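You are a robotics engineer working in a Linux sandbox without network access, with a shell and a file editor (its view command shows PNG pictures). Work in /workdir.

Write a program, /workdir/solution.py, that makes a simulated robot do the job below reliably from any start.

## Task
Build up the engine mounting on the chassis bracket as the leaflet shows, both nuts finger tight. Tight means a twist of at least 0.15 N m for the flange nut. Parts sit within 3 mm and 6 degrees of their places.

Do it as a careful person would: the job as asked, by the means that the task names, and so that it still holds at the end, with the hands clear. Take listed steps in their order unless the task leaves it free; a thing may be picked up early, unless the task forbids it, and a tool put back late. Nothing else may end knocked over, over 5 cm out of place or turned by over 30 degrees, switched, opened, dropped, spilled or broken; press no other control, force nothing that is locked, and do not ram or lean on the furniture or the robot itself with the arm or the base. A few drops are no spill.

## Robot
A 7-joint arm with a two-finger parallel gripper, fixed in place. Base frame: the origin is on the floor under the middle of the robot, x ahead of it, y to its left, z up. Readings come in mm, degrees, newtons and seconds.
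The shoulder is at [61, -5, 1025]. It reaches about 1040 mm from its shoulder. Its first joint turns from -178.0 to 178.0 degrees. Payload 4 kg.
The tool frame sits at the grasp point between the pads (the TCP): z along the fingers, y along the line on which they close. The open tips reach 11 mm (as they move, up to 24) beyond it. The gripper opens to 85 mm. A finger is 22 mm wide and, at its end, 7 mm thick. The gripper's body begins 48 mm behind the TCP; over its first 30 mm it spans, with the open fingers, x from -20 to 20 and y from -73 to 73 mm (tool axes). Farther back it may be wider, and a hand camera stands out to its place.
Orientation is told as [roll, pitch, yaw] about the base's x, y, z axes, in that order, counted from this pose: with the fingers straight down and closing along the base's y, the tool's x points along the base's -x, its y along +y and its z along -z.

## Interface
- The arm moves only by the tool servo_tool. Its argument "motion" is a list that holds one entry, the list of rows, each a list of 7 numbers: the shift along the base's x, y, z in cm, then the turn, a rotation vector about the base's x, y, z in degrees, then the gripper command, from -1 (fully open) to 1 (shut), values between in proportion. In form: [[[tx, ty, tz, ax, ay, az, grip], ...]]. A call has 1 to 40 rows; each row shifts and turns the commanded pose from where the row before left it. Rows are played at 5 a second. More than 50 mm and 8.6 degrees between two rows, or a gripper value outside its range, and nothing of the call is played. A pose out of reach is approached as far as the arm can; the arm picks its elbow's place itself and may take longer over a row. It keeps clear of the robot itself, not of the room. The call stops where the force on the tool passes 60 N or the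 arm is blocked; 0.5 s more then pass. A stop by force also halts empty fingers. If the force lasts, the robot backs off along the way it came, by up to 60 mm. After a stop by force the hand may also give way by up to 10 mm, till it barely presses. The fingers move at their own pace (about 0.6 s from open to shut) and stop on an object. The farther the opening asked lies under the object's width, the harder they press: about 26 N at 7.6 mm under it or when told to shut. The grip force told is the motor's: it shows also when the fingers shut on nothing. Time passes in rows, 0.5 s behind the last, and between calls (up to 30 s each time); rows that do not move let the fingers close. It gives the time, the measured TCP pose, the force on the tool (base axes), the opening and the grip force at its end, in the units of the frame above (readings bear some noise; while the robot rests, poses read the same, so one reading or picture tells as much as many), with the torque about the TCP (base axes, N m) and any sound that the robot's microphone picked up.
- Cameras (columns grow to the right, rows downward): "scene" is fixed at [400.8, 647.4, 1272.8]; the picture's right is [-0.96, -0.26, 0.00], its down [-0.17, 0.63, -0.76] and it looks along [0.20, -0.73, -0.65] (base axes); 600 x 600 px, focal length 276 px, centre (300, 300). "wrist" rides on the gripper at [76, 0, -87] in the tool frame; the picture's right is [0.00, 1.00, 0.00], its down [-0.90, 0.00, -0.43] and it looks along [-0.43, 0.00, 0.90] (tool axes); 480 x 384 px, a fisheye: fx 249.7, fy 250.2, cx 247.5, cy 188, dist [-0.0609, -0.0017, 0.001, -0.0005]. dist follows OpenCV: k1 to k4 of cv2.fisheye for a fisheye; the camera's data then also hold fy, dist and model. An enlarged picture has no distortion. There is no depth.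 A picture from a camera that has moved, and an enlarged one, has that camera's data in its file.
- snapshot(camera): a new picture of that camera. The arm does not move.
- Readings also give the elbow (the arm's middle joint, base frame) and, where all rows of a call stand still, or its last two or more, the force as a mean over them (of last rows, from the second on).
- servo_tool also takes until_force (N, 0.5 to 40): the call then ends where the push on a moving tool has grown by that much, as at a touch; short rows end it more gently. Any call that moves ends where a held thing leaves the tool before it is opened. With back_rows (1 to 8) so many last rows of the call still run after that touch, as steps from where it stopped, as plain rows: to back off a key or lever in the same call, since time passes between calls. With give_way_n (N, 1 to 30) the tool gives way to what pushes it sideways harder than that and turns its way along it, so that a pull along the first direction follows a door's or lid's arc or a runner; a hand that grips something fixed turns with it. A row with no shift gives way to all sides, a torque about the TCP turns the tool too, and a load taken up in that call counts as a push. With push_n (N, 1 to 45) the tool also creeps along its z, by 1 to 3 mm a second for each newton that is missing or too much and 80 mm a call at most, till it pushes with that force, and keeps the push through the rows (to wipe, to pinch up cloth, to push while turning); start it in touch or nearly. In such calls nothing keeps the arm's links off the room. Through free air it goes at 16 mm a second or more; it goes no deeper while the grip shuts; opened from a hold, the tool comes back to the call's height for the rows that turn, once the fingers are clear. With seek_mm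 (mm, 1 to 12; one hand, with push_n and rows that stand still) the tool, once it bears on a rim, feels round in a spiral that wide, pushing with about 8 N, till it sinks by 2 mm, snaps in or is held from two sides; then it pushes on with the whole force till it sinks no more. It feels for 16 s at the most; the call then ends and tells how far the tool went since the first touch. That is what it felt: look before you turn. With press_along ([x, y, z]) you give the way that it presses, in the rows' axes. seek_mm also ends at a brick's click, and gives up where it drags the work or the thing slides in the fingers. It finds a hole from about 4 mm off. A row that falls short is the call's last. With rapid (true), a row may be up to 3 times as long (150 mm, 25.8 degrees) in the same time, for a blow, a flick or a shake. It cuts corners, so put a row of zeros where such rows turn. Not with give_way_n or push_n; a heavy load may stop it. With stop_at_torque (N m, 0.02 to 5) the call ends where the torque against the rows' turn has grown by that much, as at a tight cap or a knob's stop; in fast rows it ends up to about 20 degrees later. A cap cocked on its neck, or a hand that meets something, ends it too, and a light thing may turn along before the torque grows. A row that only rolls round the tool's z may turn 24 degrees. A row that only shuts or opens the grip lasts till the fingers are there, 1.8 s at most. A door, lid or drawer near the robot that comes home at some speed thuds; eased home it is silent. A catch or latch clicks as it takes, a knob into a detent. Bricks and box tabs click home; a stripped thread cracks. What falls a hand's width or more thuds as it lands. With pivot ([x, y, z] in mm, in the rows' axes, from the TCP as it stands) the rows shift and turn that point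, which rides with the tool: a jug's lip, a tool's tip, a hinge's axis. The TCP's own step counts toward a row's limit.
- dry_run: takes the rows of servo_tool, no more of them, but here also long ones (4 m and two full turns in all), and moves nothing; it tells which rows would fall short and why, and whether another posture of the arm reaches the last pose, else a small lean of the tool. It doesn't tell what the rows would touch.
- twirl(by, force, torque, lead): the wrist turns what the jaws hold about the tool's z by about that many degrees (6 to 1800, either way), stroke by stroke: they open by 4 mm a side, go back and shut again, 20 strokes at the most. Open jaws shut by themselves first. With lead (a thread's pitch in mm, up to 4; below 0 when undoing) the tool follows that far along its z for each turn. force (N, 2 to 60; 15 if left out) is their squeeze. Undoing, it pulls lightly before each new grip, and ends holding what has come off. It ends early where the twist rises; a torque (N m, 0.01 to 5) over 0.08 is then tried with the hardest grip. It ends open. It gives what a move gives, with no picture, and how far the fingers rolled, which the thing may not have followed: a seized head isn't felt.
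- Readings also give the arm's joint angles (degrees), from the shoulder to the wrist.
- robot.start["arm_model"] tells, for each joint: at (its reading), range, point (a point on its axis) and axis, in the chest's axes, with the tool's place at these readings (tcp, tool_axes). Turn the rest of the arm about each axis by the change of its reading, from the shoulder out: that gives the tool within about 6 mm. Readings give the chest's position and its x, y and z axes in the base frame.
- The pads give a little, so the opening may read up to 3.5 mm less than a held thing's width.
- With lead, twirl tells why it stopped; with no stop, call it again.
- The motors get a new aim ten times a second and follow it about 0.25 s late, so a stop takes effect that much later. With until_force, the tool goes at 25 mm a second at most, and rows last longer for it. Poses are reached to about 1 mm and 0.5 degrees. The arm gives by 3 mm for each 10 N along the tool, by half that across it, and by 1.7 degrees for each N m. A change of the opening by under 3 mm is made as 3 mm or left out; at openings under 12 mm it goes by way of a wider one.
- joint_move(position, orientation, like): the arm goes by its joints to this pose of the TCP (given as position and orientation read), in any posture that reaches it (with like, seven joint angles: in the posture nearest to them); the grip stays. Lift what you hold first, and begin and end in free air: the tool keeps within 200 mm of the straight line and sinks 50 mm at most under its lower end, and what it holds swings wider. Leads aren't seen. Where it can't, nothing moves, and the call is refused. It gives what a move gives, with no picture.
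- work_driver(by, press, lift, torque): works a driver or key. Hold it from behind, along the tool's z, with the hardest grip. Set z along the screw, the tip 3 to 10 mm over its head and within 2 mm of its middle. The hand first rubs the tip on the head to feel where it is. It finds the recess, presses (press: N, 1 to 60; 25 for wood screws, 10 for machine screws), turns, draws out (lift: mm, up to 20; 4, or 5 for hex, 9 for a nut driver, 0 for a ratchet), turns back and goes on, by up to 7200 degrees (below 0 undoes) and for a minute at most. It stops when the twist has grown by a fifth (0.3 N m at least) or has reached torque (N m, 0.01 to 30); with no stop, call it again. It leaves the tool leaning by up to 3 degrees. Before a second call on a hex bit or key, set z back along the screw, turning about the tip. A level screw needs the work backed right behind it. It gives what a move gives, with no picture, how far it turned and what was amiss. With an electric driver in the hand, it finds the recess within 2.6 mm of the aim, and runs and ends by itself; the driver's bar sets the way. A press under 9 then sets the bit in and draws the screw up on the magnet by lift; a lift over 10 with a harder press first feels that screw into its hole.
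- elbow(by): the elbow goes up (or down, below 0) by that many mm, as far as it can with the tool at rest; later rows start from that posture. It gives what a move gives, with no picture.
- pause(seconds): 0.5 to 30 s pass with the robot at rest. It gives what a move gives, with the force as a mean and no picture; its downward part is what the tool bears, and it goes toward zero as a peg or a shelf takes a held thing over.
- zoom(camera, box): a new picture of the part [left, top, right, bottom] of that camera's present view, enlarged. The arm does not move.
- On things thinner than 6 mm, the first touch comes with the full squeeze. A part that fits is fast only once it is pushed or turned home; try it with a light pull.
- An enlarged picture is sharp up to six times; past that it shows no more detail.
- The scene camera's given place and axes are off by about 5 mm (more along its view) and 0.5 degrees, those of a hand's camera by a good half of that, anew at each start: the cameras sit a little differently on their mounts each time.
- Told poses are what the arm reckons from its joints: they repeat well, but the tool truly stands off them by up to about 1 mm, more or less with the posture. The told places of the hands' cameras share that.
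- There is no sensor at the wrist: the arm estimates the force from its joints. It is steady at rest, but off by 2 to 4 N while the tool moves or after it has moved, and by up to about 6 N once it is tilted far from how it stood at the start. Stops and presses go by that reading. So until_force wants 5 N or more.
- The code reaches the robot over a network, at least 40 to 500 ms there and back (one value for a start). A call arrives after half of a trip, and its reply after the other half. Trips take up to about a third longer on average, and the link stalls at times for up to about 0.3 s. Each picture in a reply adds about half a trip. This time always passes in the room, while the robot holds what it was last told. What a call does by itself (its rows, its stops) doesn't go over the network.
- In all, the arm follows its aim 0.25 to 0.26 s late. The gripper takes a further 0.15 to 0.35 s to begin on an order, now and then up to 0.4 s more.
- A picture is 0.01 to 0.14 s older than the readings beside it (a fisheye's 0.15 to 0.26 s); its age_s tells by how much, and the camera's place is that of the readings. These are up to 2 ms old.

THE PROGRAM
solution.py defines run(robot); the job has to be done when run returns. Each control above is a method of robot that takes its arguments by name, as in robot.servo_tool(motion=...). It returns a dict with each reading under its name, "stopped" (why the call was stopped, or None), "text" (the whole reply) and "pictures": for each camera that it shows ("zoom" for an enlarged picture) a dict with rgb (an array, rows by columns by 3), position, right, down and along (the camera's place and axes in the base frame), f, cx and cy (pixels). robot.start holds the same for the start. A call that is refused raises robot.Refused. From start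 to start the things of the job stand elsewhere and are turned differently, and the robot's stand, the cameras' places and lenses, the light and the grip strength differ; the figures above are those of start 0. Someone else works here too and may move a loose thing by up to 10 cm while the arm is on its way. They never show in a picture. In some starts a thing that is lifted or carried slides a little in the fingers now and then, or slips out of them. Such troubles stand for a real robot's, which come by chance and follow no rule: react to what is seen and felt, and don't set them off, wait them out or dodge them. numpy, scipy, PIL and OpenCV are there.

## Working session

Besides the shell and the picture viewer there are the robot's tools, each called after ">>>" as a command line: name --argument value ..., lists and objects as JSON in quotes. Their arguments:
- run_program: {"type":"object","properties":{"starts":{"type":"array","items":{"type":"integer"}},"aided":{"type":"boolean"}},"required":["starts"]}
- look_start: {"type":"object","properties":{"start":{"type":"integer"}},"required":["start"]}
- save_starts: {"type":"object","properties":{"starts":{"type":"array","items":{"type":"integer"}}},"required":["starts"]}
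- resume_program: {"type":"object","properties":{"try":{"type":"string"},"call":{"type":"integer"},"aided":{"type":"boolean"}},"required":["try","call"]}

Start 0 reads:
time: 0.0
position: [517.7, -165.9, 1030.8]
orientation: [0.0, 0.0, 0.0]
force: [0.0, 0.0, 0.0]
ft_torque: [0.0, 0.0, 0.0]
gripper_width: 85.1
grip_force: 0.0
joint angles: [5.4, 28.4, 42.1, 77.9, -18.9, 80.8, -143.7]
elbow: [264.1, 12.0, 1392.9]
chest position: [-0.0, 0.1, 1024.8]
chest axes: [[1.0, 0.0002, 0.0], [-0.0002, 1.0, 0.0], [0.0, 0.0, 1.0]]
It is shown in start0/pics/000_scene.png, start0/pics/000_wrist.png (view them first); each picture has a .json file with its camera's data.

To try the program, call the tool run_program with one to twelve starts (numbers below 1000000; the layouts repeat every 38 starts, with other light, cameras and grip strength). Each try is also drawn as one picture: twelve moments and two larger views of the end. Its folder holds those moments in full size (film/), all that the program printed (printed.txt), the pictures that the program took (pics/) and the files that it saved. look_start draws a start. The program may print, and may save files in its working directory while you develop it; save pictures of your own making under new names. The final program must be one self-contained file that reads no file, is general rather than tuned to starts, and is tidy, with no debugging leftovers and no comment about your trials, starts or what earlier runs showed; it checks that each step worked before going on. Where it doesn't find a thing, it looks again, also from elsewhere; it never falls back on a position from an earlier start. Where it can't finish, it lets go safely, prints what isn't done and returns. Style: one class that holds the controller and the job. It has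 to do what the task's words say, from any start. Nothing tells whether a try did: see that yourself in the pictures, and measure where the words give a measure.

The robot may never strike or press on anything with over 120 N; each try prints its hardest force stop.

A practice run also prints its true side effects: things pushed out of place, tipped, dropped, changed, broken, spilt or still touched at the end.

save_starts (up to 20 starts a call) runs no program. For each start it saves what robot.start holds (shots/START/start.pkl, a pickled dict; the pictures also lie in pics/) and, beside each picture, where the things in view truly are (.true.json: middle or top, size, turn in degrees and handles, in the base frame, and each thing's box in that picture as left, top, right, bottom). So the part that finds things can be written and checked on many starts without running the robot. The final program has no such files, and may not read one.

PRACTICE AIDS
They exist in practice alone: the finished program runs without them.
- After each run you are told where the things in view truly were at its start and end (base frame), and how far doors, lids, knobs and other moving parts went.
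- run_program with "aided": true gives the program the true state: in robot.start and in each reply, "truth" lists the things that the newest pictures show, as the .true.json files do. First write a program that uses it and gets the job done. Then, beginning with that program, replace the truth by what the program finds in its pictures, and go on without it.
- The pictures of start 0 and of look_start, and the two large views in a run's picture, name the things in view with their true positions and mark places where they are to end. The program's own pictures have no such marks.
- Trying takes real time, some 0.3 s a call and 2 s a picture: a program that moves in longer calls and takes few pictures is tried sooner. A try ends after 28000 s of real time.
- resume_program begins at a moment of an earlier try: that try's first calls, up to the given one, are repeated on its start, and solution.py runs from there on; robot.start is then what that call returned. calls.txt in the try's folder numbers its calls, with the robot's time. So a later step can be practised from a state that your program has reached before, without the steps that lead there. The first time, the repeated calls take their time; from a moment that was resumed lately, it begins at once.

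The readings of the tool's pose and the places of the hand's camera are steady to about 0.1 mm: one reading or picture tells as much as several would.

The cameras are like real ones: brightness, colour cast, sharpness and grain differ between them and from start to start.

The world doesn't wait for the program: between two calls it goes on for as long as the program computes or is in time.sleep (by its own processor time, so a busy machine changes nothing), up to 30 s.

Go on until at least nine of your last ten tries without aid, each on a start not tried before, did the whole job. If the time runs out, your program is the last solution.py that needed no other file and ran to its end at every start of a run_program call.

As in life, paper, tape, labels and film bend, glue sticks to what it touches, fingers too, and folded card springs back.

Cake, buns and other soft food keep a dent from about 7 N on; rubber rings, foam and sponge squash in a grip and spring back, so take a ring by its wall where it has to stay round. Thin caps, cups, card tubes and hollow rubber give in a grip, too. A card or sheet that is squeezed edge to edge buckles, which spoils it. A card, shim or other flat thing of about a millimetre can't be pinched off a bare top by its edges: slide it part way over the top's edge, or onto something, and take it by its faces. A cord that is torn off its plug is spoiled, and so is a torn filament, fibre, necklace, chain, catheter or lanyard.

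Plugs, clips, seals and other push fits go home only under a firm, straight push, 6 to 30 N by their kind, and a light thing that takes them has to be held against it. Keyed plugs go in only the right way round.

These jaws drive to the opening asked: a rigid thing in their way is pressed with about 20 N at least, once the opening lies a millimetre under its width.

```bash
cd /workdir; ls -laR . | head -50; cat start0/pics/*.json
```

```text
.:
total 16
drwxr-xr-x  4 agent agent 4096 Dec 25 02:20 .
drwxr-xr-x 22 root  root  4096 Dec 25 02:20 ..
drwxr-xr-x  2 agent agent 4096 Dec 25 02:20 pics
drwxr-xr-x  3 agent agent 4096 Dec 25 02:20 start0

./pics:
total 8
drwxr-xr-x 2 agent agent 4096 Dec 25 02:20 .
drwxr-xr-x 4 agent agent 4096 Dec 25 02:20 ..

./start0:
total 12
drwxr-xr-x 3 agent agent 4096 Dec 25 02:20 .
drwxr-xr-x 4 agent agent 4096 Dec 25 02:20 ..
drwxr-xr-x 2 agent agent 4096 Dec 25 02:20 pics

./start0/pics:
total 876
drwxr-xr-x 2 agent agent   4096 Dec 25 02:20 .
drwxr-xr-x 3 agent agent   4096 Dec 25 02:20 ..
-rw-r--r-- 1 agent agent    196 Jan  1  1970 000_scene.json
-rw-r--r-- 1 agent agent 603295 Jan  1  1970 000_scene.png
-rw-r--r-- 1 agent agent    271 Jan  1  1970 000_wrist.json
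-rw-r--r-- 1 agent agent 270760 Jan  1  1970 000_wrist.png
{"position": [400.8, 647.4, 1272.8], "right": [-0.9648, -0.2629, 0.0], "down": [-0.1713, 0.6285, -0.7587], "along": [0.1995, -0.732, -0.6514], "f": 275.7, "cx": 300.0, "cy": 300.0, "age_s": 0.081}{"position": [441.2, -165.6, 1117.1], "right": [-0.0004, 1.0, 0.0002], "down": [0.9028, 0.0002, 0.4302], "along": [0.4302, 0.0003, -0.9028], "f": 249.7, "cx": 247.5, "cy": 188.0, "fy": 250.2, "dist": [-0.0609, -0.0017, 0.001, -0.0005], "model": "fisheye", "age_s": 0.182}
```

View /workdir/start0/pics/000_scene.png

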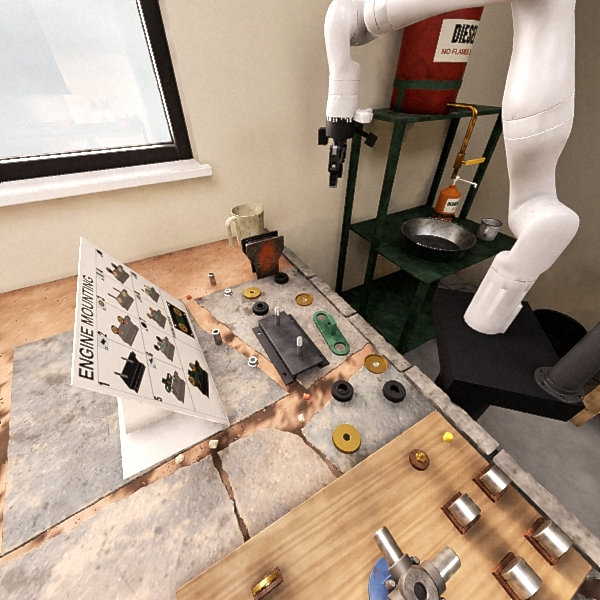

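View /workdir/start0/pics/000_wrist.png

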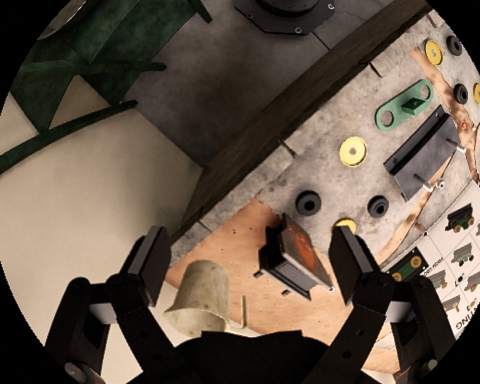

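>>> look_start --start 0

```text
time: 0.0
position: [517.7, -165.9, 1030.8]
orientation: [0.0, 0.0, 0.0]
force: [0.0, 0.0, 0.0]
ft_torque: [0.0, 0.0, 0.0]
gripper_width: 85.1
grip_force: 0.0
joint angles: [5.4, 28.4, 42.1, 77.9, -18.9, 80.8, -143.7]
elbow: [264.1, 12.0, 1392.9]
chest position: [-0.0, 0.1, 1024.8]
chest axes: [[1.0, 0.0002, 0.0], [-0.0002, 1.0, 0.0], [0.0, 0.0, 1.0]]
pictures: runs/001_start0/pics/000_scene.png, runs/001_start0/pics/000_wrist.png
```

>>> save_starts --starts '[0,1,2,3,4,5,6,7,8,9,10,11,12,13,14,15,16,17,18,19]'

```text
shots/0: start.pkl, 
shots/1: start.pkl, 
shots/2: start.pkl, 
shots/3: start.pkl, 
shots/4: start.pkl, 
shots/5: start.pkl, 
shots/6: start.pkl, 
shots/7: start.pkl, 
shots/8: start.pkl, 
shots/9: start.pkl, 
shots/10: start.pkl, 
shots/11: start.pkl, 
shots/12: start.pkl, 
shots/13: start.pkl, 
shots/14: start.pkl, 
shots/15: start.pkl, 
shots/16: start.pkl, 
shots/17: start.pkl, 
shots/18: start.pkl, 
shots/19: start.pkl, 
```

```bash
cd /workdir; ls -R shots/0 runs; cat shots/0/pics/*.true.json; python -c "
import pickle
d=pickle.load(open('shots/0/start.pkl','rb'))
for k,v in d.items():
    if k!='pictures': print(k, v)
print({k:{a:(b.shape if hasattr(b,'shape') else b) for a,b in v.items()} for k,v in d['pictures'].items()})
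"; nproc; free -g; python -V; pip list 2>/dev/null
```

```text
runs:
001_start0

runs/001_start0:
pics

runs/001_start0/pics:
000_scene.json
000_scene.png
000_wrist.json
000_wrist.png

shots/0:
pics
start.pkl

shots/0/pics:
000_scene.json
000_scene.png
000_wrist.json
000_wrist.png
stopped None
text time: 0.0
position: [517.7, -165.9, 1030.8]
orientation: [0.0, 0.0, 0.0]
force: [0.0, 0.0, 0.0]
ft_torque: [0.0, 0.0, 0.0]
gripper_width: 85.1
grip_force: 0.0
joint angles: [5.4, 28.4, 42.1, 77.9, -18.9, 80.8, -143.7]
elbow: [264.1, 12.0, 1392.9]
chest position: [-0.0, 0.1, 1024.8]
chest axes: [[1.0, 0.0002, 0.0], [-0.0002, 1.0, 0.0], [0.0, 0.0, 1.0]]
time 0.0
position [517.7, -165.9, 1030.8]
orientation [0.0, 0.0, 0.0]
force [0.0, 0.0, 0.0]
ft_torque [0.0, 0.0, 0.0]
gripper_width 85.1
grip_force 0.0
joint angles [5.4, 28.4, 42.1, 77.9, -18.9, 80.8, -143.7]
elbow [264.1, 12.0, 1392.9]
chest position [-0.0, 0.1, 1024.8]
chest axes [[1.0, 0.0002, 0.0], [-0.0002, 1.0, 0.0], [0.0, 0.0, 1.0]]
arm_model {'at': [5.39, 28.42, 42.15, 77.91, -18.91, 80.75, -143.7], 'range': [[-175.0, 175.0], [-126.0, 126.0], [-175.0, 175.0], [2.0, 145.0], [-175.0, 175.0], [-117.0, 117.0], [-175.0, 175.0]], 'point': [[60.0, 0.0, -128.4], [60.5, -5.3, 0.0], [160.8, -2.3, 185.0], [263.7, 12.2, 368.0], [432.9, -104.5, 332.5], [517.3, -166.2, 315.5], [517.4, -166.0, 148.0]], 'axis': [[0.0, 0.0, 1.0], [-0.0939, 0.9956, 0.0], [-0.4738, -0.0447, -0.8795], [0.518, 0.7936, -0.3193], [-0.7957, 0.584, 0.1607], [0.5918, 0.8061, 0.0005], [-0.0003, -0.0004, 1.0]], 'slides': [False, False, False, False, False, False, False], 'tcp': [517.5, -166.0, 6.0], 'tool_axes': [[-1.0, -0.0002, -0.0003], [-0.0002, 1.0, 0.0004], [0.0003, 0.0004, -1.0]]}
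{'scene': {'position': (3,), 'right': (3,), 'down': (3,), 'along': (3,), 'f': 275.7, 'cx': 300.0, 'cy': 300.0, 'age_s': 0.081, 'rgb': (600, 600, 3)}, 'wrist': {'position': (3,), 'right': (3,), 'down': (3,), 'along': (3,), 'f': 249.7, 'cx': 247.5, 'cy': 188.0, 'fy': 250.2, 'dist': (4,), 'model': 'fisheye', 'age_s': 0.182, 'rgb': (384, 480, 3)}}
2
               total        used        free      shared  buff/cache   available
Mem:               3           0           3           0           0           3
Swap:              0           0           0
Python 3.13.15cat: 'shots/0/pics/*.true.json': No such file or directory
```

View /workdir/runs/001_start0/pics/000_scene.png

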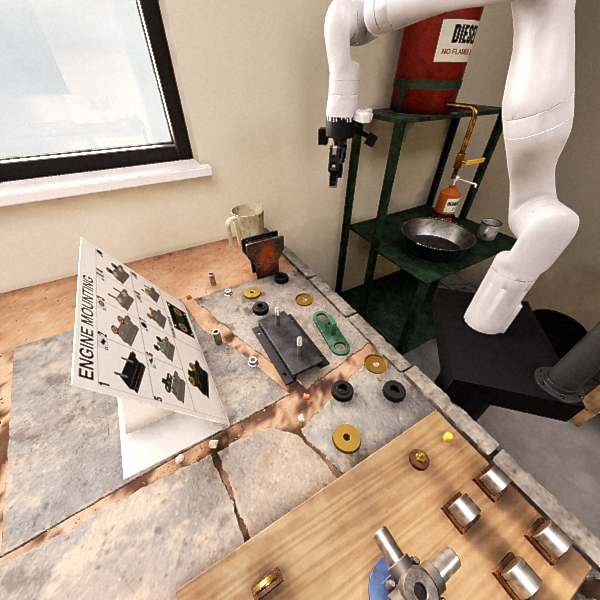

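```bash
cd /workdir; find shots -type f | sed 's/.*\///' | sort | uniq -c; cat > solution.py <<'EOF'
def run(robot):
    print(robot.start.keys())
    print(robot.start.get("truth"))
    r = robot.zoom(camera="scene", box=[50, 230, 250, 430])
    print(r["text"]); print(r.get("truth"))
    r = robot.zoom(camera="scene", box=[190, 250, 410, 470])
    r = robot.zoom(camera="scene", box=[250, 290, 350, 390])
    print([m for m in dir(robot) if not m.startswith('_')])
EOF
python - <<'EOF'
from PIL import Image
ims=[Image.open(f'/workdir/shots/{i}/pics/000_scene.png') for i in range(20)]
for k in range(2):
    W=Image.new('RGB',(1800,1200))
    for j in range(6):
        W.paste(ims[k*6+j+1],((j%3)*600,(j//3)*600))
    W.save(f'/tmp/m{k}.png')
EOF
```

```text
     20 000_scene.json
     20 000_scene.png
     20 000_wrist.json
     20 000_wrist.png
     20 start.pkl
```

>>> run_program --starts '[0]' --aided true

```text
start 0: the program ran to its end; ended at 2 s after 3 calls; force stops 0; side effects: none; picture: runs/003_start0/film.png
truly, at the start (base frame, mm): 
truly, at the end (base frame, mm): 
dict_keys(['stopped', 'text', 'time', 'position', 'orientation', 'force', 'ft_torque', 'gripper_width', 'grip_force', 'joint angles', 'elbow', 'chest position', 'chest axes', 'truth', 'pictures', 'arm_model'])
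[]
3.00 times; it has an f, cx and cy of its own
[]
['Refused', 'start']
```

View /tmp/m0.png

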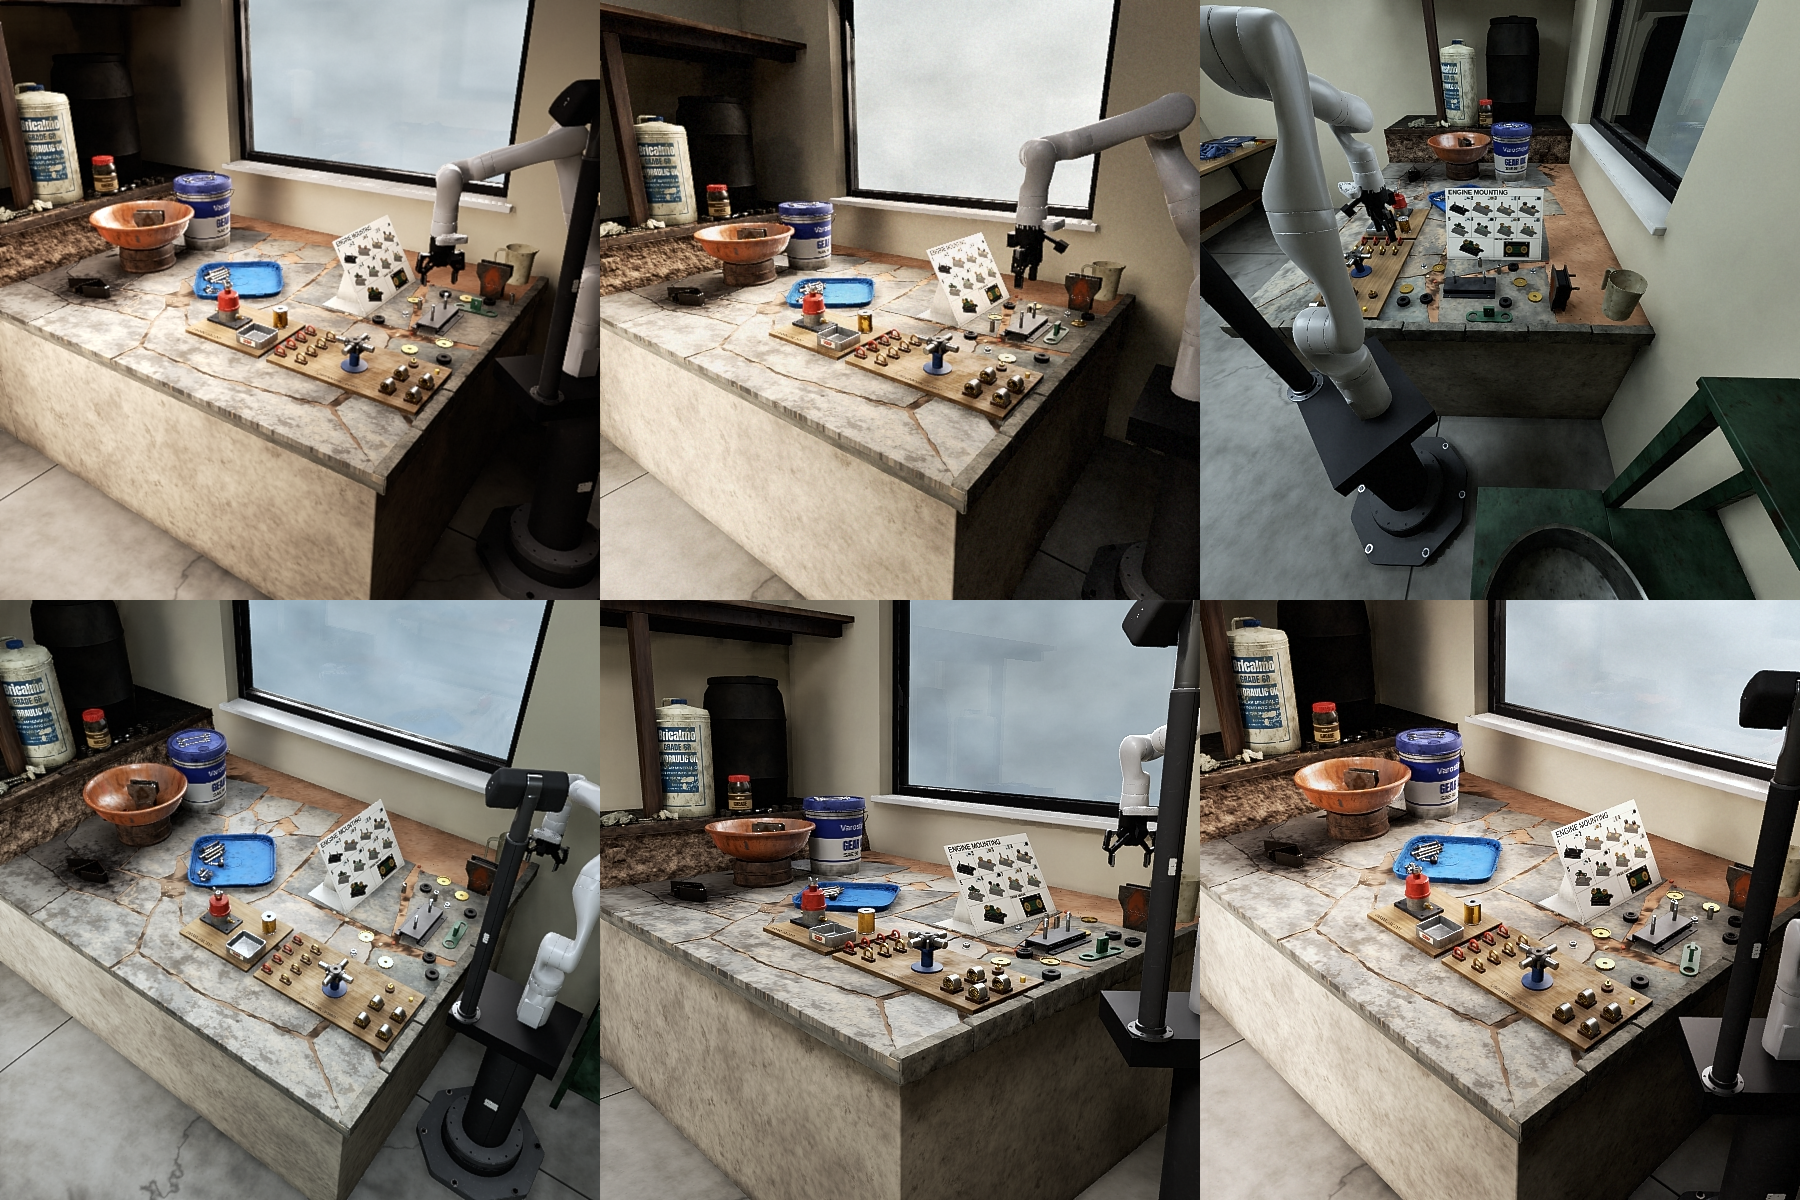

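```bash
cd /workdir; ls -R runs/003_start0; cat runs/003_start0/calls.txt; cat runs/003_start0/pics/*zoom*.json
```

```text
runs/003_start0:
calls.txt
film
film.png
pics
printed.txt
solution.py

runs/003_start0/film:
00_0s.png
01_0s.png
02_0s.png
03_0s.png
04_0s.png
05_0s.png
06_2s.png
07_2s.png
08_2s.png
09_2s.png
10_2s.png
11_2s.png

runs/003_start0/pics:
000_scene.json
000_scene.png
000_wrist.json
000_wrist.png
001_zoom.json
001_zoom.png
002_zoom.json
002_zoom.png
003_zoom.json
003_zoom.png
1 0.2 s zoom
2 0.7 s zoom
3 1.3 s zoom
{"position": [400.8, 647.4, 1272.8], "right": [-0.9648, -0.2629, 0.0], "down": [-0.1713, 0.6285, -0.7587], "along": [0.1995, -0.732, -0.6514], "f": 827.1, "cx": 750.0, "cy": 210.0, "age_s": 0.082}{"position": [400.8, 647.4, 1272.8], "right": [-0.9648, -0.2629, 0.0], "down": [-0.1713, 0.6285, -0.7587], "along": [0.1995, -0.732, -0.6514], "f": 751.9, "cx": 300.0, "cy": 136.4, "age_s": 0.091}{"position": [400.8, 647.4, 1272.8], "right": [-0.9648, -0.2629, 0.0], "down": [-0.1713, 0.6285, -0.7587], "along": [0.1995, -0.732, -0.6514], "f": 1654.3, "cx": 300.0, "cy": 60.0, "age_s": 0.094}
```

View /workdir/runs/003_start0/film.png

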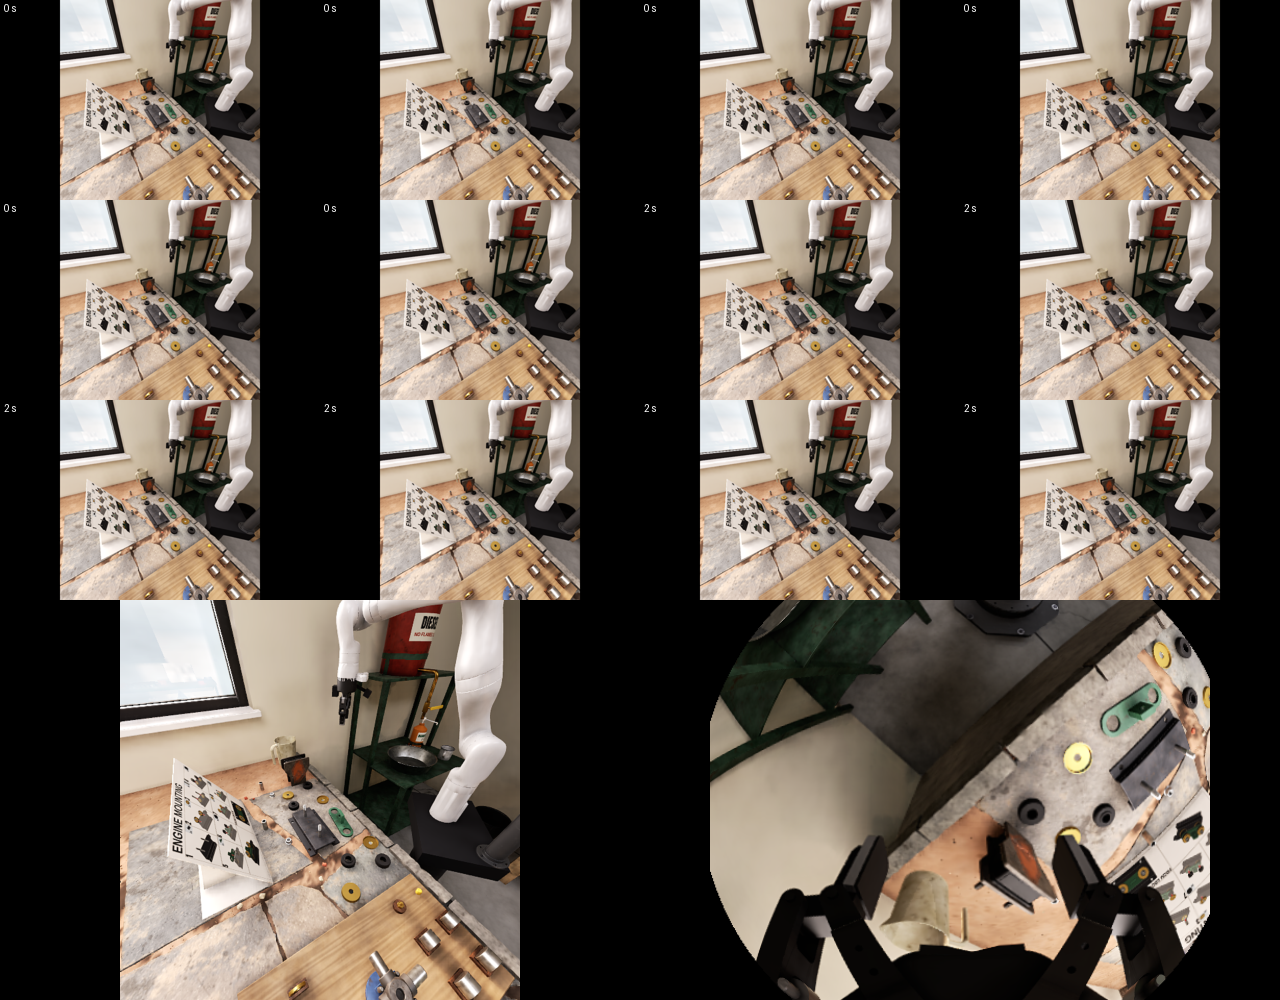

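View /workdir/runs/003_start0/pics/001_zoom.png

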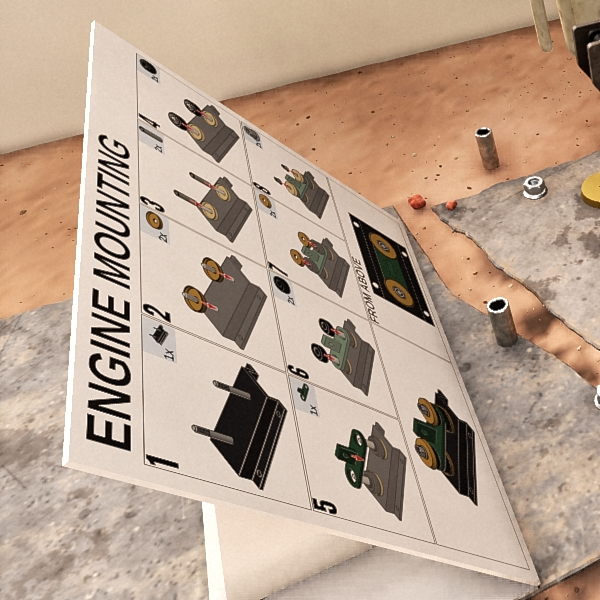

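View /workdir/runs/003_start0/pics/002_zoom.png

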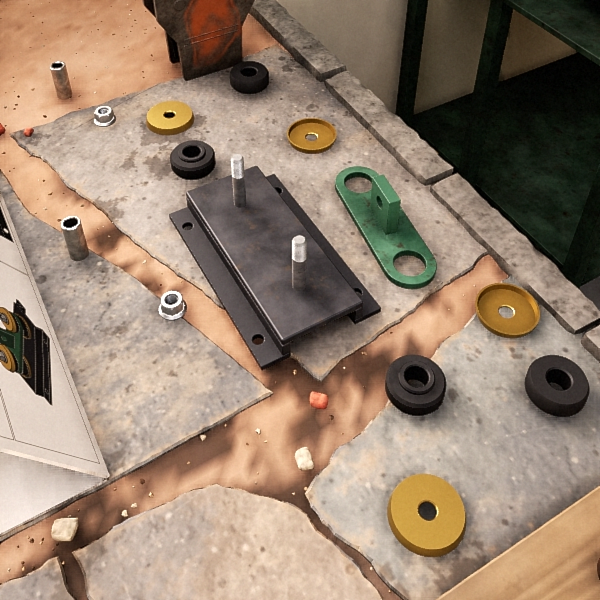

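```bash
cd /workdir; python - <<'EOF'
import pickle, numpy as np
for i in range(20):
    d=pickle.load(open(f'shots/{i}/start.pkl','rb'))
    s=d['pictures']['scene']; w=d['pictures']['wrist']
    print(i,d['position'],d['orientation'],d['chest position'],d['joint angles'],'|',s['position'],np.round(s['along'],2),s['f'],s['rgb'].shape,'|',w['f'],w.get('model'),w['rgb'].shape, w['cx'],w['cy'], list(d['pictures']))
EOF
```

```text
0 [517.7, -165.9, 1030.8] [0.0, 0.0, 0.0] [-0.0, 0.1, 1024.8] [5.4, 28.4, 42.1, 77.9, -18.9, 80.8, -143.7] | [ 400.8  647.4 1272.8] [ 0.2  -0.73 -0.65] 275.7 (600, 600, 3) | 249.7 fisheye (384, 480, 3) 247.5 188.0 ['scene', 'wrist']
1 [216.4, 405.8, 997.7] [0.1, -0.1, 0.0] [-0.2, -0.0, 1024.9] [64.3, 19.9, -6.2, 91.5, 2.4, 68.7, 109.0] | [-1316.8  1095.2  1684. ] [ 0.9  -0.16 -0.41] 590.3 (600, 600, 3) | 249.7 fisheye (384, 480, 3) 247.5 188.0 ['scene', 'wrist']
2 [456.6, 185.8, 1018.0] [0.0, 0.0, 0.0] [0.1, -0.1, 1024.7] [-2.5, 24.3, -40.8, 87.3, 16.2, 74.5, 139.9] | [  15.  1320.1 1365.2] [ 0.56 -0.76 -0.32] 471.1 (600, 600, 3) | 249.7 fisheye (384, 480, 3) 247.5 188.0 ['scene', 'wrist']
3 [334.3, 325.3, 1000.5] [0.1, 0.1, 0.0] [-0.1, -0.1, 1024.6] [45.6, 18.6, -5.5, 92.8, 1.7, 68.7, 128.6] | [  51.8 -498.1 1435.1] [ 0.5   0.53 -0.68] 277.4 (600, 600, 3) | 249.7 fisheye (384, 480, 3) 247.5 188.0 ['scene', 'wrist']
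4 [508.6, 191.1, 984.0] [0.0, 0.1, -0.1] [-0.0, 0.0, 1024.7] [-0.6, 32.6, -39.4, 81.5, 20.8, 73.3, 139.6] | [-1308.2  -105.1  2203.1] [ 0.61  0.45 -0.65] 578.0 (600, 600, 3) | 249.7 fisheye (384, 480, 3) 247.5 188.0 ['scene', 'wrist']
5 [513.6, 68.4, 981.9] [0.0, 0.0, -0.1] [0.1, -0.1, 1024.7] [-23.8, 32.9, -52.6, 87.5, 26.9, 73.0, 147.6] | [-1335.3   636.3  1333.3] [ 0.97  0.03 -0.24] 671.5 (600, 600, 3) | 249.7 fisheye (384, 480, 3) 247.5 188.0 ['scene', 'wrist']
6 [490.9, -231.9, 1035.6] [0.0, 0.1, 0.1] [0.0, 0.0, 1024.8] [-7.4, 27.3, 34.5, 76.4, -15.3, 80.9, -138.6] | [-1158.2   638.2  1771.6] [ 0.88  0.01 -0.48] 679.5 (600, 600, 3) | 249.7 fisheye (384, 480, 3) 247.5 188.0 ['scene', 'wrist']
7 [544.0, -0.4, 1011.6] [0.1, -0.1, 0.0] [-0.1, -0.2, 1024.8] [-30.2, 34.7, -53.0, 78.7, 27.5, 79.8, 157.5] | [ 400.9 -497.6 1275.1] [ 0.26  0.67 -0.69] 249.6 (600, 600, 3) | 249.7 fisheye (384, 480, 3) 247.5 188.0 ['scene', 'wrist']
8 [440.8, -131.6, 1067.2] [0.0, 0.0, 0.0] [0.0, 0.0, 1024.8] [-0.6, 13.1, 24.0, 88.4, -5.4, 79.6, -155.0] | [ 400.3  647.3 1275.3] [ 0.07 -0.78 -0.63] 270.9 (600, 600, 3) | 249.7 fisheye (384, 480, 3) 247.5 188.0 ['scene', 'wrist']
9 [340.5, 360.7, 1021.4] [0.1, -0.1, 0.0] [0.1, 0.1, 1024.7] [50.2, 21.6, -2.6, 84.2, 1.0, 74.2, 127.1] | [-1283.2   931.8  1712.9] [ 0.89 -0.11 -0.43] 594.6 (600, 600, 3) | 249.7 fisheye (384, 480, 3) 247.5 188.0 ['scene', 'wrist']
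10 [451.7, 302.2, 1033.3] [0.0, 0.0, 0.0] [0.0, 0.0, 1024.8] [33.8, 26.5, -6.0, 74.5, 2.7, 79.1, 140.3] | [-1258.9   646.5  1534. ] [ 0.94 -0.01 -0.35] 596.1 (600, 600, 3) | 249.7 fisheye (384, 480, 3) 247.5 188.0 ['scene', 'wrist']
11 [145.8, -436.0, 988.3] [0.0, 0.0, 0.0] [0.1, -0.2, 1024.9] [-79.0, 21.4, 0.0, 90.8, 0.0, 67.8, -101.0] | [-508.2 2035.9 1641.4] [ 0.55 -0.77 -0.31] 735.6 (600, 600, 3) | 249.7 fisheye (384, 480, 3) 247.5 188.0 ['scene', 'wrist']
12 [306.1, 295.4, 1013.5] [0.0, 0.0, 0.0] [0.1, -0.2, 1024.6] [44.9, 12.8, -6.3, 98.3, 1.5, 69.1, 128.5] | [-1023.1   716.3  2036.6] [ 0.8  -0.02 -0.59] 647.7 (600, 600, 3) | 249.7 fisheye (384, 480, 3) 247.5 188.0 ['scene', 'wrist']
13 [342.8, 266.3, 1033.0] [0.0, 0.0, 0.0] [0.0, -0.2, 1024.7] [37.1, 12.4, -7.4, 95.1, 1.6, 72.6, 135.2] | [-1556.7  1008.6  2231.5] [ 0.83 -0.09 -0.55] 749.9 (600, 600, 3) | 249.7 fisheye (384, 480, 3) 247.5 188.0 ['scene', 'wrist']
14 [240.0, 449.6, 996.9] [0.1, -0.1, -0.1] [-0.1, 0.0, 1024.8] [66.7, 26.1, -2.1, 81.8, 1.0, 72.0, 111.0] | [-942.4  982.6 1496.1] [ 0.9  -0.16 -0.4 ] 468.2 (600, 600, 3) | 249.7 fisheye (384, 480, 3) 247.5 188.0 ['scene', 'wrist']
15 [447.8, 104.2, 1078.4] [0.0, 0.0, 0.0] [0.0, -0.1, 1024.8] [-31.5, 27.3, -73.0, 84.8, 26.1, 87.0, 139.0] | [-2275.9  1310.8  1891. ] [ 0.93 -0.17 -0.33] 824.2 (600, 600, 3) | 249.7 fisheye (384, 480, 3) 247.5 188.0 ['scene', 'wrist']
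16 [255.5, 383.0, 1020.7] [0.1, 0.0, 0.0] [-0.0, -0.1, 1024.9] [62.7, 18.0, -0.2, 89.6, 0.1, 72.4, 117.2] | [-1802.6  1157.8  1375.1] [ 0.97 -0.14 -0.2 ] 716.4 (600, 600, 3) | 249.7 fisheye (384, 480, 3) 247.5 188.0 ['scene', 'wrist']
17 [248.0, 416.1, 976.1] [0.0, 0.0, -0.1] [0.1, -0.0, 1024.8] [65.4, 23.5, -0.2, 89.9, 0.0, 66.6, 114.4] | [-1560.6   677.7  2317.2] [ 0.8   0.03 -0.6 ] 824.2 (600, 600, 3) | 249.7 fisheye (384, 480, 3) 247.5 188.0 ['scene', 'wrist']
18 [380.5, 258.3, 1019.0] [0.0, 0.0, 0.0] [-0.2, -0.2, 1024.7] [27.1, 16.6, -15.4, 92.7, 4.6, 71.4, 136.7] | [-1250.4  1040.   1560.4] [ 0.92 -0.14 -0.35] 583.8 (600, 600, 3) | 249.7 fisheye (384, 480, 3) 247.5 188.0 ['scene', 'wrist']
19 [345.5, -303.5, 1025.1] [0.0, 0.0, 0.0] [0.0, 0.0, 1024.8] [-46.2, 16.1, 1.0, 91.4, -0.3, 72.5, -132.8] | [ 220.7  497.2 1273. ] [ 0.21 -0.8  -0.56] 273.2 (600, 600, 3) | 249.7 fisheye (384, 480, 3) 247.5 188.0 ['scene', 'wrist']
```

```bash
cd /workdir; cat > solution.py <<'EOF'
def run(robot):
    r = robot.zoom(camera="scene", box=[240, 175, 350, 285])
    r = robot.zoom(camera="scene", box=[243, 190, 295, 242])
    r = robot.zoom(camera="scene", box=[292, 190, 344, 242])
    r = robot.zoom(camera="scene", box=[243, 215, 295, 267])
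    r = robot.zoom(camera="scene", box=[292, 215, 344, 267])
    r = robot.zoom(camera="scene", box=[190, 200, 370, 380])
EOF
```

```text
(no output)
```

>>> run_program --starts '[3]'

```text
start 3: the program ran to its end; ended at 4 s after 6 calls; force stops 0; side effects: none; picture: runs/004_start3/film.png
truly, at the start (base frame, mm): 
truly, at the end (base frame, mm):
```

```bash
cd /workdir; python - <<'EOF'
from PIL import Image
ims=[Image.open(f'runs/004_start3/pics/00{i}_zoom.png') for i in range(1,7)]
W=Image.new('RGB',(1800,1200))
for j in range(6):
    W.paste(ims[j],((j%3)*600,(j//3)*600))
W.save(f'/tmp/m.png')
EOF
```

```text
(no output)
```

View /tmp/m.png

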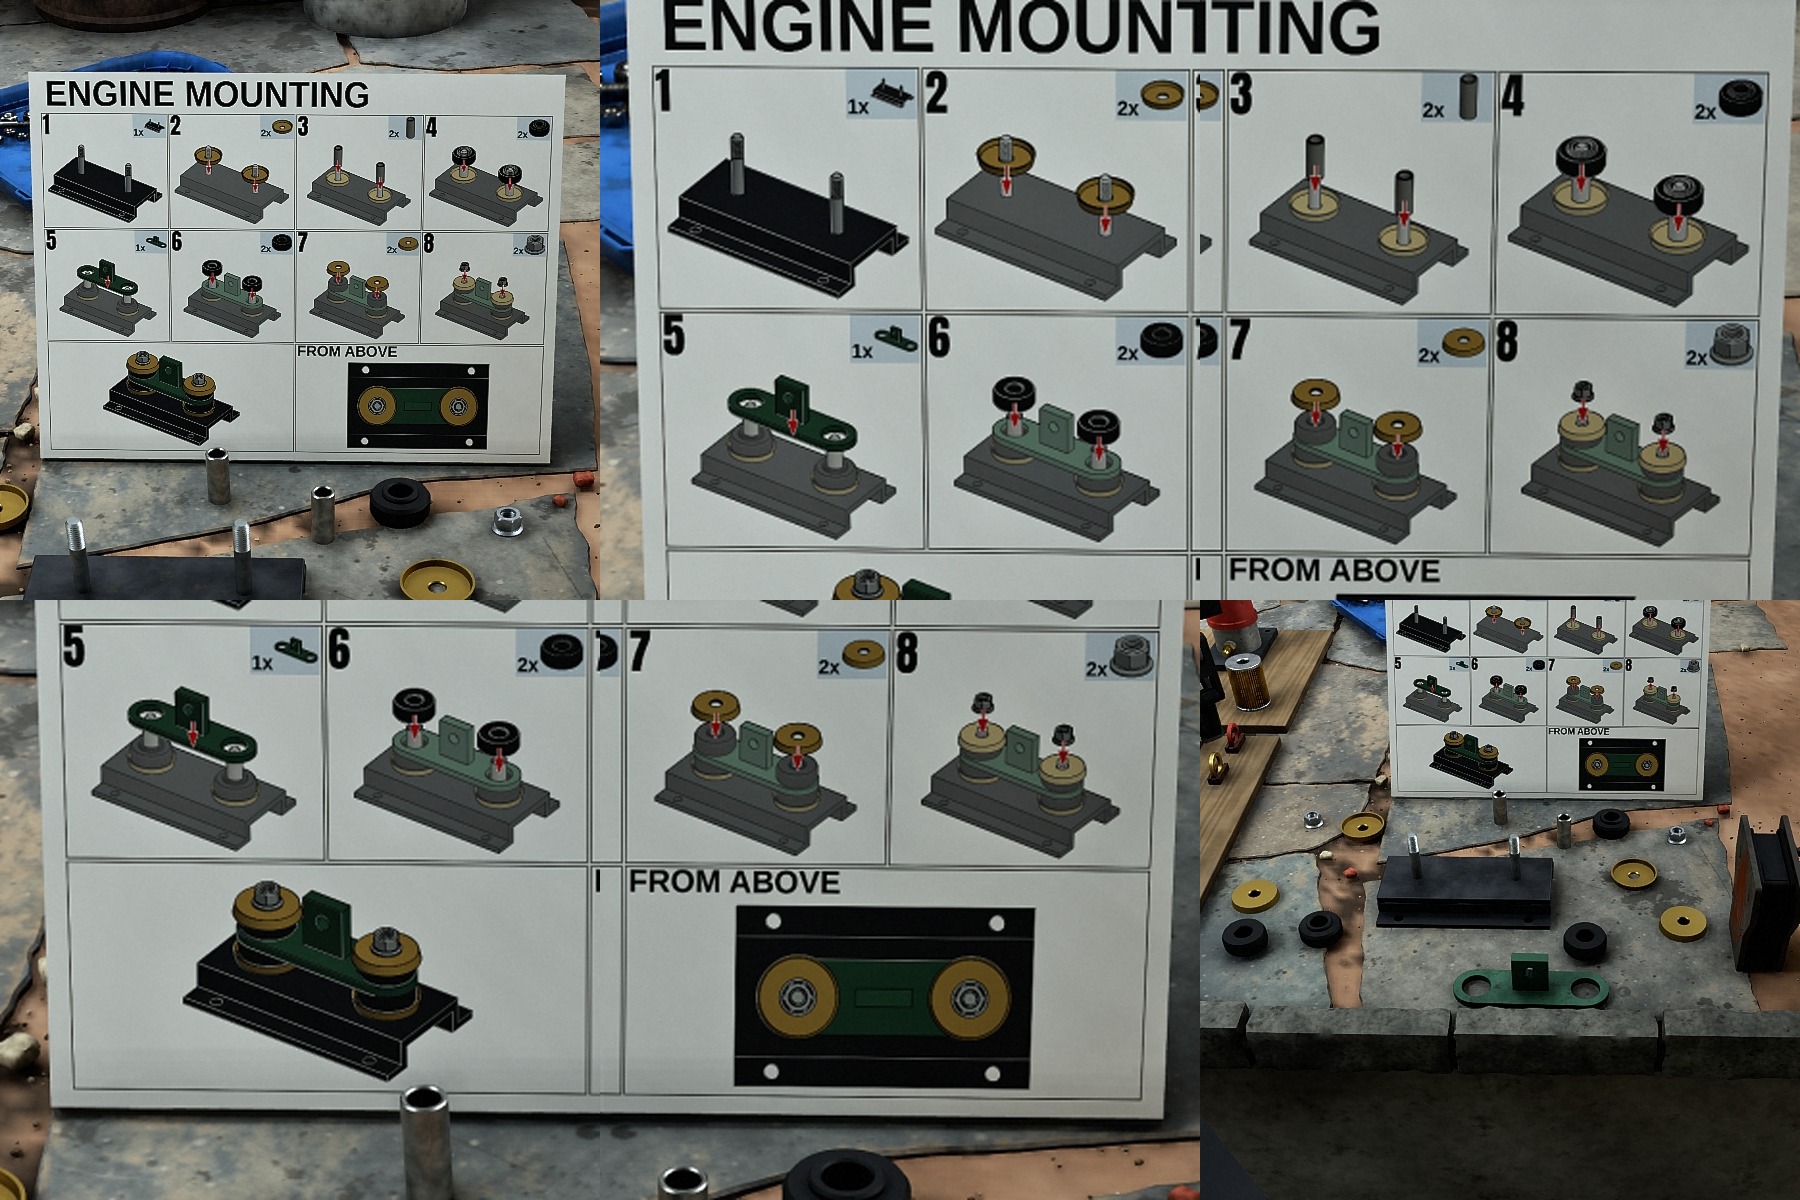

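```bash
mkdir -p /workdir/dev; cd /workdir; cat > dev/geo.py <<'EOF'
import json, numpy as np, cv2
from PIL import Image
def load(path):
    path=path.replace('.png','').replace('.json','')
    d=json.load(open(path+'.json'))
    for k in ('position','right','down','along'): d[k]=np.array(d[k],float)
    d['rgb']=np.array(Image.open(path+'.png').convert('RGB'))
    return d
def Rm(p):
    R=np.array([p['right'],p['down'],p['along']],float).T
    u,_,v=np.linalg.svd(R); return u@v
def ray(p,uv):
    uv=np.atleast_2d(np.array(uv,float))
    x=(uv[:,0]-p['cx'])/p['f']; y=(uv[:,1]-p['cy'])/p.get('fy',p['f'])
    if p.get('model')=='fisheye':
        td=np.hypot(x,y); t=td.copy(); k=p['dist']
        for _ in range(10):
            t=td/(1+k[0]*t**2+k[1]*t**4+k[2]*t**6+k[3]*t**8)
        s=np.sin(t)/np.maximum(td,1e-9)
        d=np.stack([x*s,y*s,np.cos(t)],1)
    else:
        d=np.stack([x,y,np.ones_like(x)],1); d/=np.linalg.norm(d,axis=1)[:,None]
    return d@Rm(p).T
def proj(p,P):
    P=np.asarray(P,float); c=(P-p['position'])@Rm(p)
    if p.get('model')=='fisheye':
        r=np.hypot(c[...,0],c[...,1]); t=np.arctan2(r,c[...,2]); k=p['dist']
        s=t*(1+k[0]*t**2+k[1]*t**4+k[2]*t**6+k[3]*t**8)/np.maximum(r,1e-9)
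    else: s=1/c[...,2]
    return np.stack([p['cx']+p['f']*c[...,0]*s,p['cy']+p.get('fy',p['f'])*c[...,1]*s],-1)
def onz(p,uv,z):
    d=ray(p,uv); t=(z-p['position'][2])/d[:,2]
    return p['position']+d*t[:,None]
def tri(obs):
    A=np.zeros((3,3));b=np.zeros(3)
    for p,uv in obs:
        d=ray(p,uv)[0]; M=np.eye(3)-np.outer(d,d); A+=M; b+=M@p['position']
    X=np.linalg.solve(A,b)
    return X,[np.linalg.norm(np.cross(X-p['position'],ray(p,uv)[0])) for p,uv in obs]
def ortho(p,z,x0,x1,y0,y1,s=1.0):
    # picture up = +x, left = +y
    xs=np.arange(x1,x0,-1/s); ys=np.arange(y1,y0,-1/s)
    X,Y=np.meshgrid(xs,ys,indexing='ij')
    uv=proj(p,np.stack([X,Y,np.full_like(X,z)],-1)).astype(np.float32)
    return cv2.remap(p['rgb'],uv[...,0],uv[...,1],cv2.INTER_CUBIC)
def montage(ims,cols,path='/tmp/m.png',scale=1):
    ims=[np.array(i) for i in ims]
    h=max(i.shape[0] for i in ims); w=max(i.shape[1] for i in ims)
    rows=(len(ims)+cols-1)//cols
    W=np.zeros((rows*h,cols*w,3),np.uint8)
    for j,i in enumerate(ims):
        if i.ndim==2: i=np.dstack([i]*3)
        W[j//cols*h:j//cols*h+i.shape[0],j%cols*w:j%cols*w+i.shape[1]]=i
    if scale!=1: W=cv2.resize(W,None,fx=scale,fy=scale,interpolation=cv2.INTER_AREA if scale<1 else cv2.INTER_CUBIC)
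    Image.fromarray(W).save(path)
EOF
cd dev; python - <<'EOF'
from geo import *
s=load('../runs/003_start0/pics/002_zoom'); w=load('../runs/003_start0/pics/000_wrist')
print(tri([(s,(312,137)),(w,(353,152))]))
print(tri([(s,(250,70)),(w,(309,204))]))
print(tri([(s,(359,184)),(w,(386,117))]))
print(tri([(s,(409,265)),(w,(425,92))]))
print(tri([(s,(237,159)),(w,(431,189))]))
print(tri([(s,(299,241)),(w,(463,150))]))
print(tri([(s,(507,312)),(w,(433,52))]))
ims=[load(f'../shots/{i}/pics/000_wrist')['rgb'] for i in range(20)]
montage(ims,4)
EOF
```

```text
(array([558.20637944,  22.72556875, 719.54652517]), [np.float64(1.2717419605534062), np.float64(1.2717419605536717)])
(array([654.40905791, -55.87821065, 738.45221816]), [np.float64(1.1545203707462386), np.float64(1.1545203707464105)])
(array([489.09366948,  84.78487837, 720.67344967]), [np.float64(0.8443812879259297), np.float64(0.8443812879259598)])
(array([422.36651604, 180.28850015, 722.10742988]), [np.float64(0.18827877142494068), np.float64(0.18827877142495533)])
(array([592.30150251, 166.64866024, 803.8197733 ]), [np.float64(0.086355131171693), np.float64(0.08635513117177814)])
(array([511.01415132, 246.41198158, 801.65898878]), [np.float64(0.08267830393865948), np.float64(0.0826783039384742)])
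(array([329.11184881, 207.60377022, 718.87447005]), [np.float64(0.7390431840813916), np.float64(0.739043184081389)])
```

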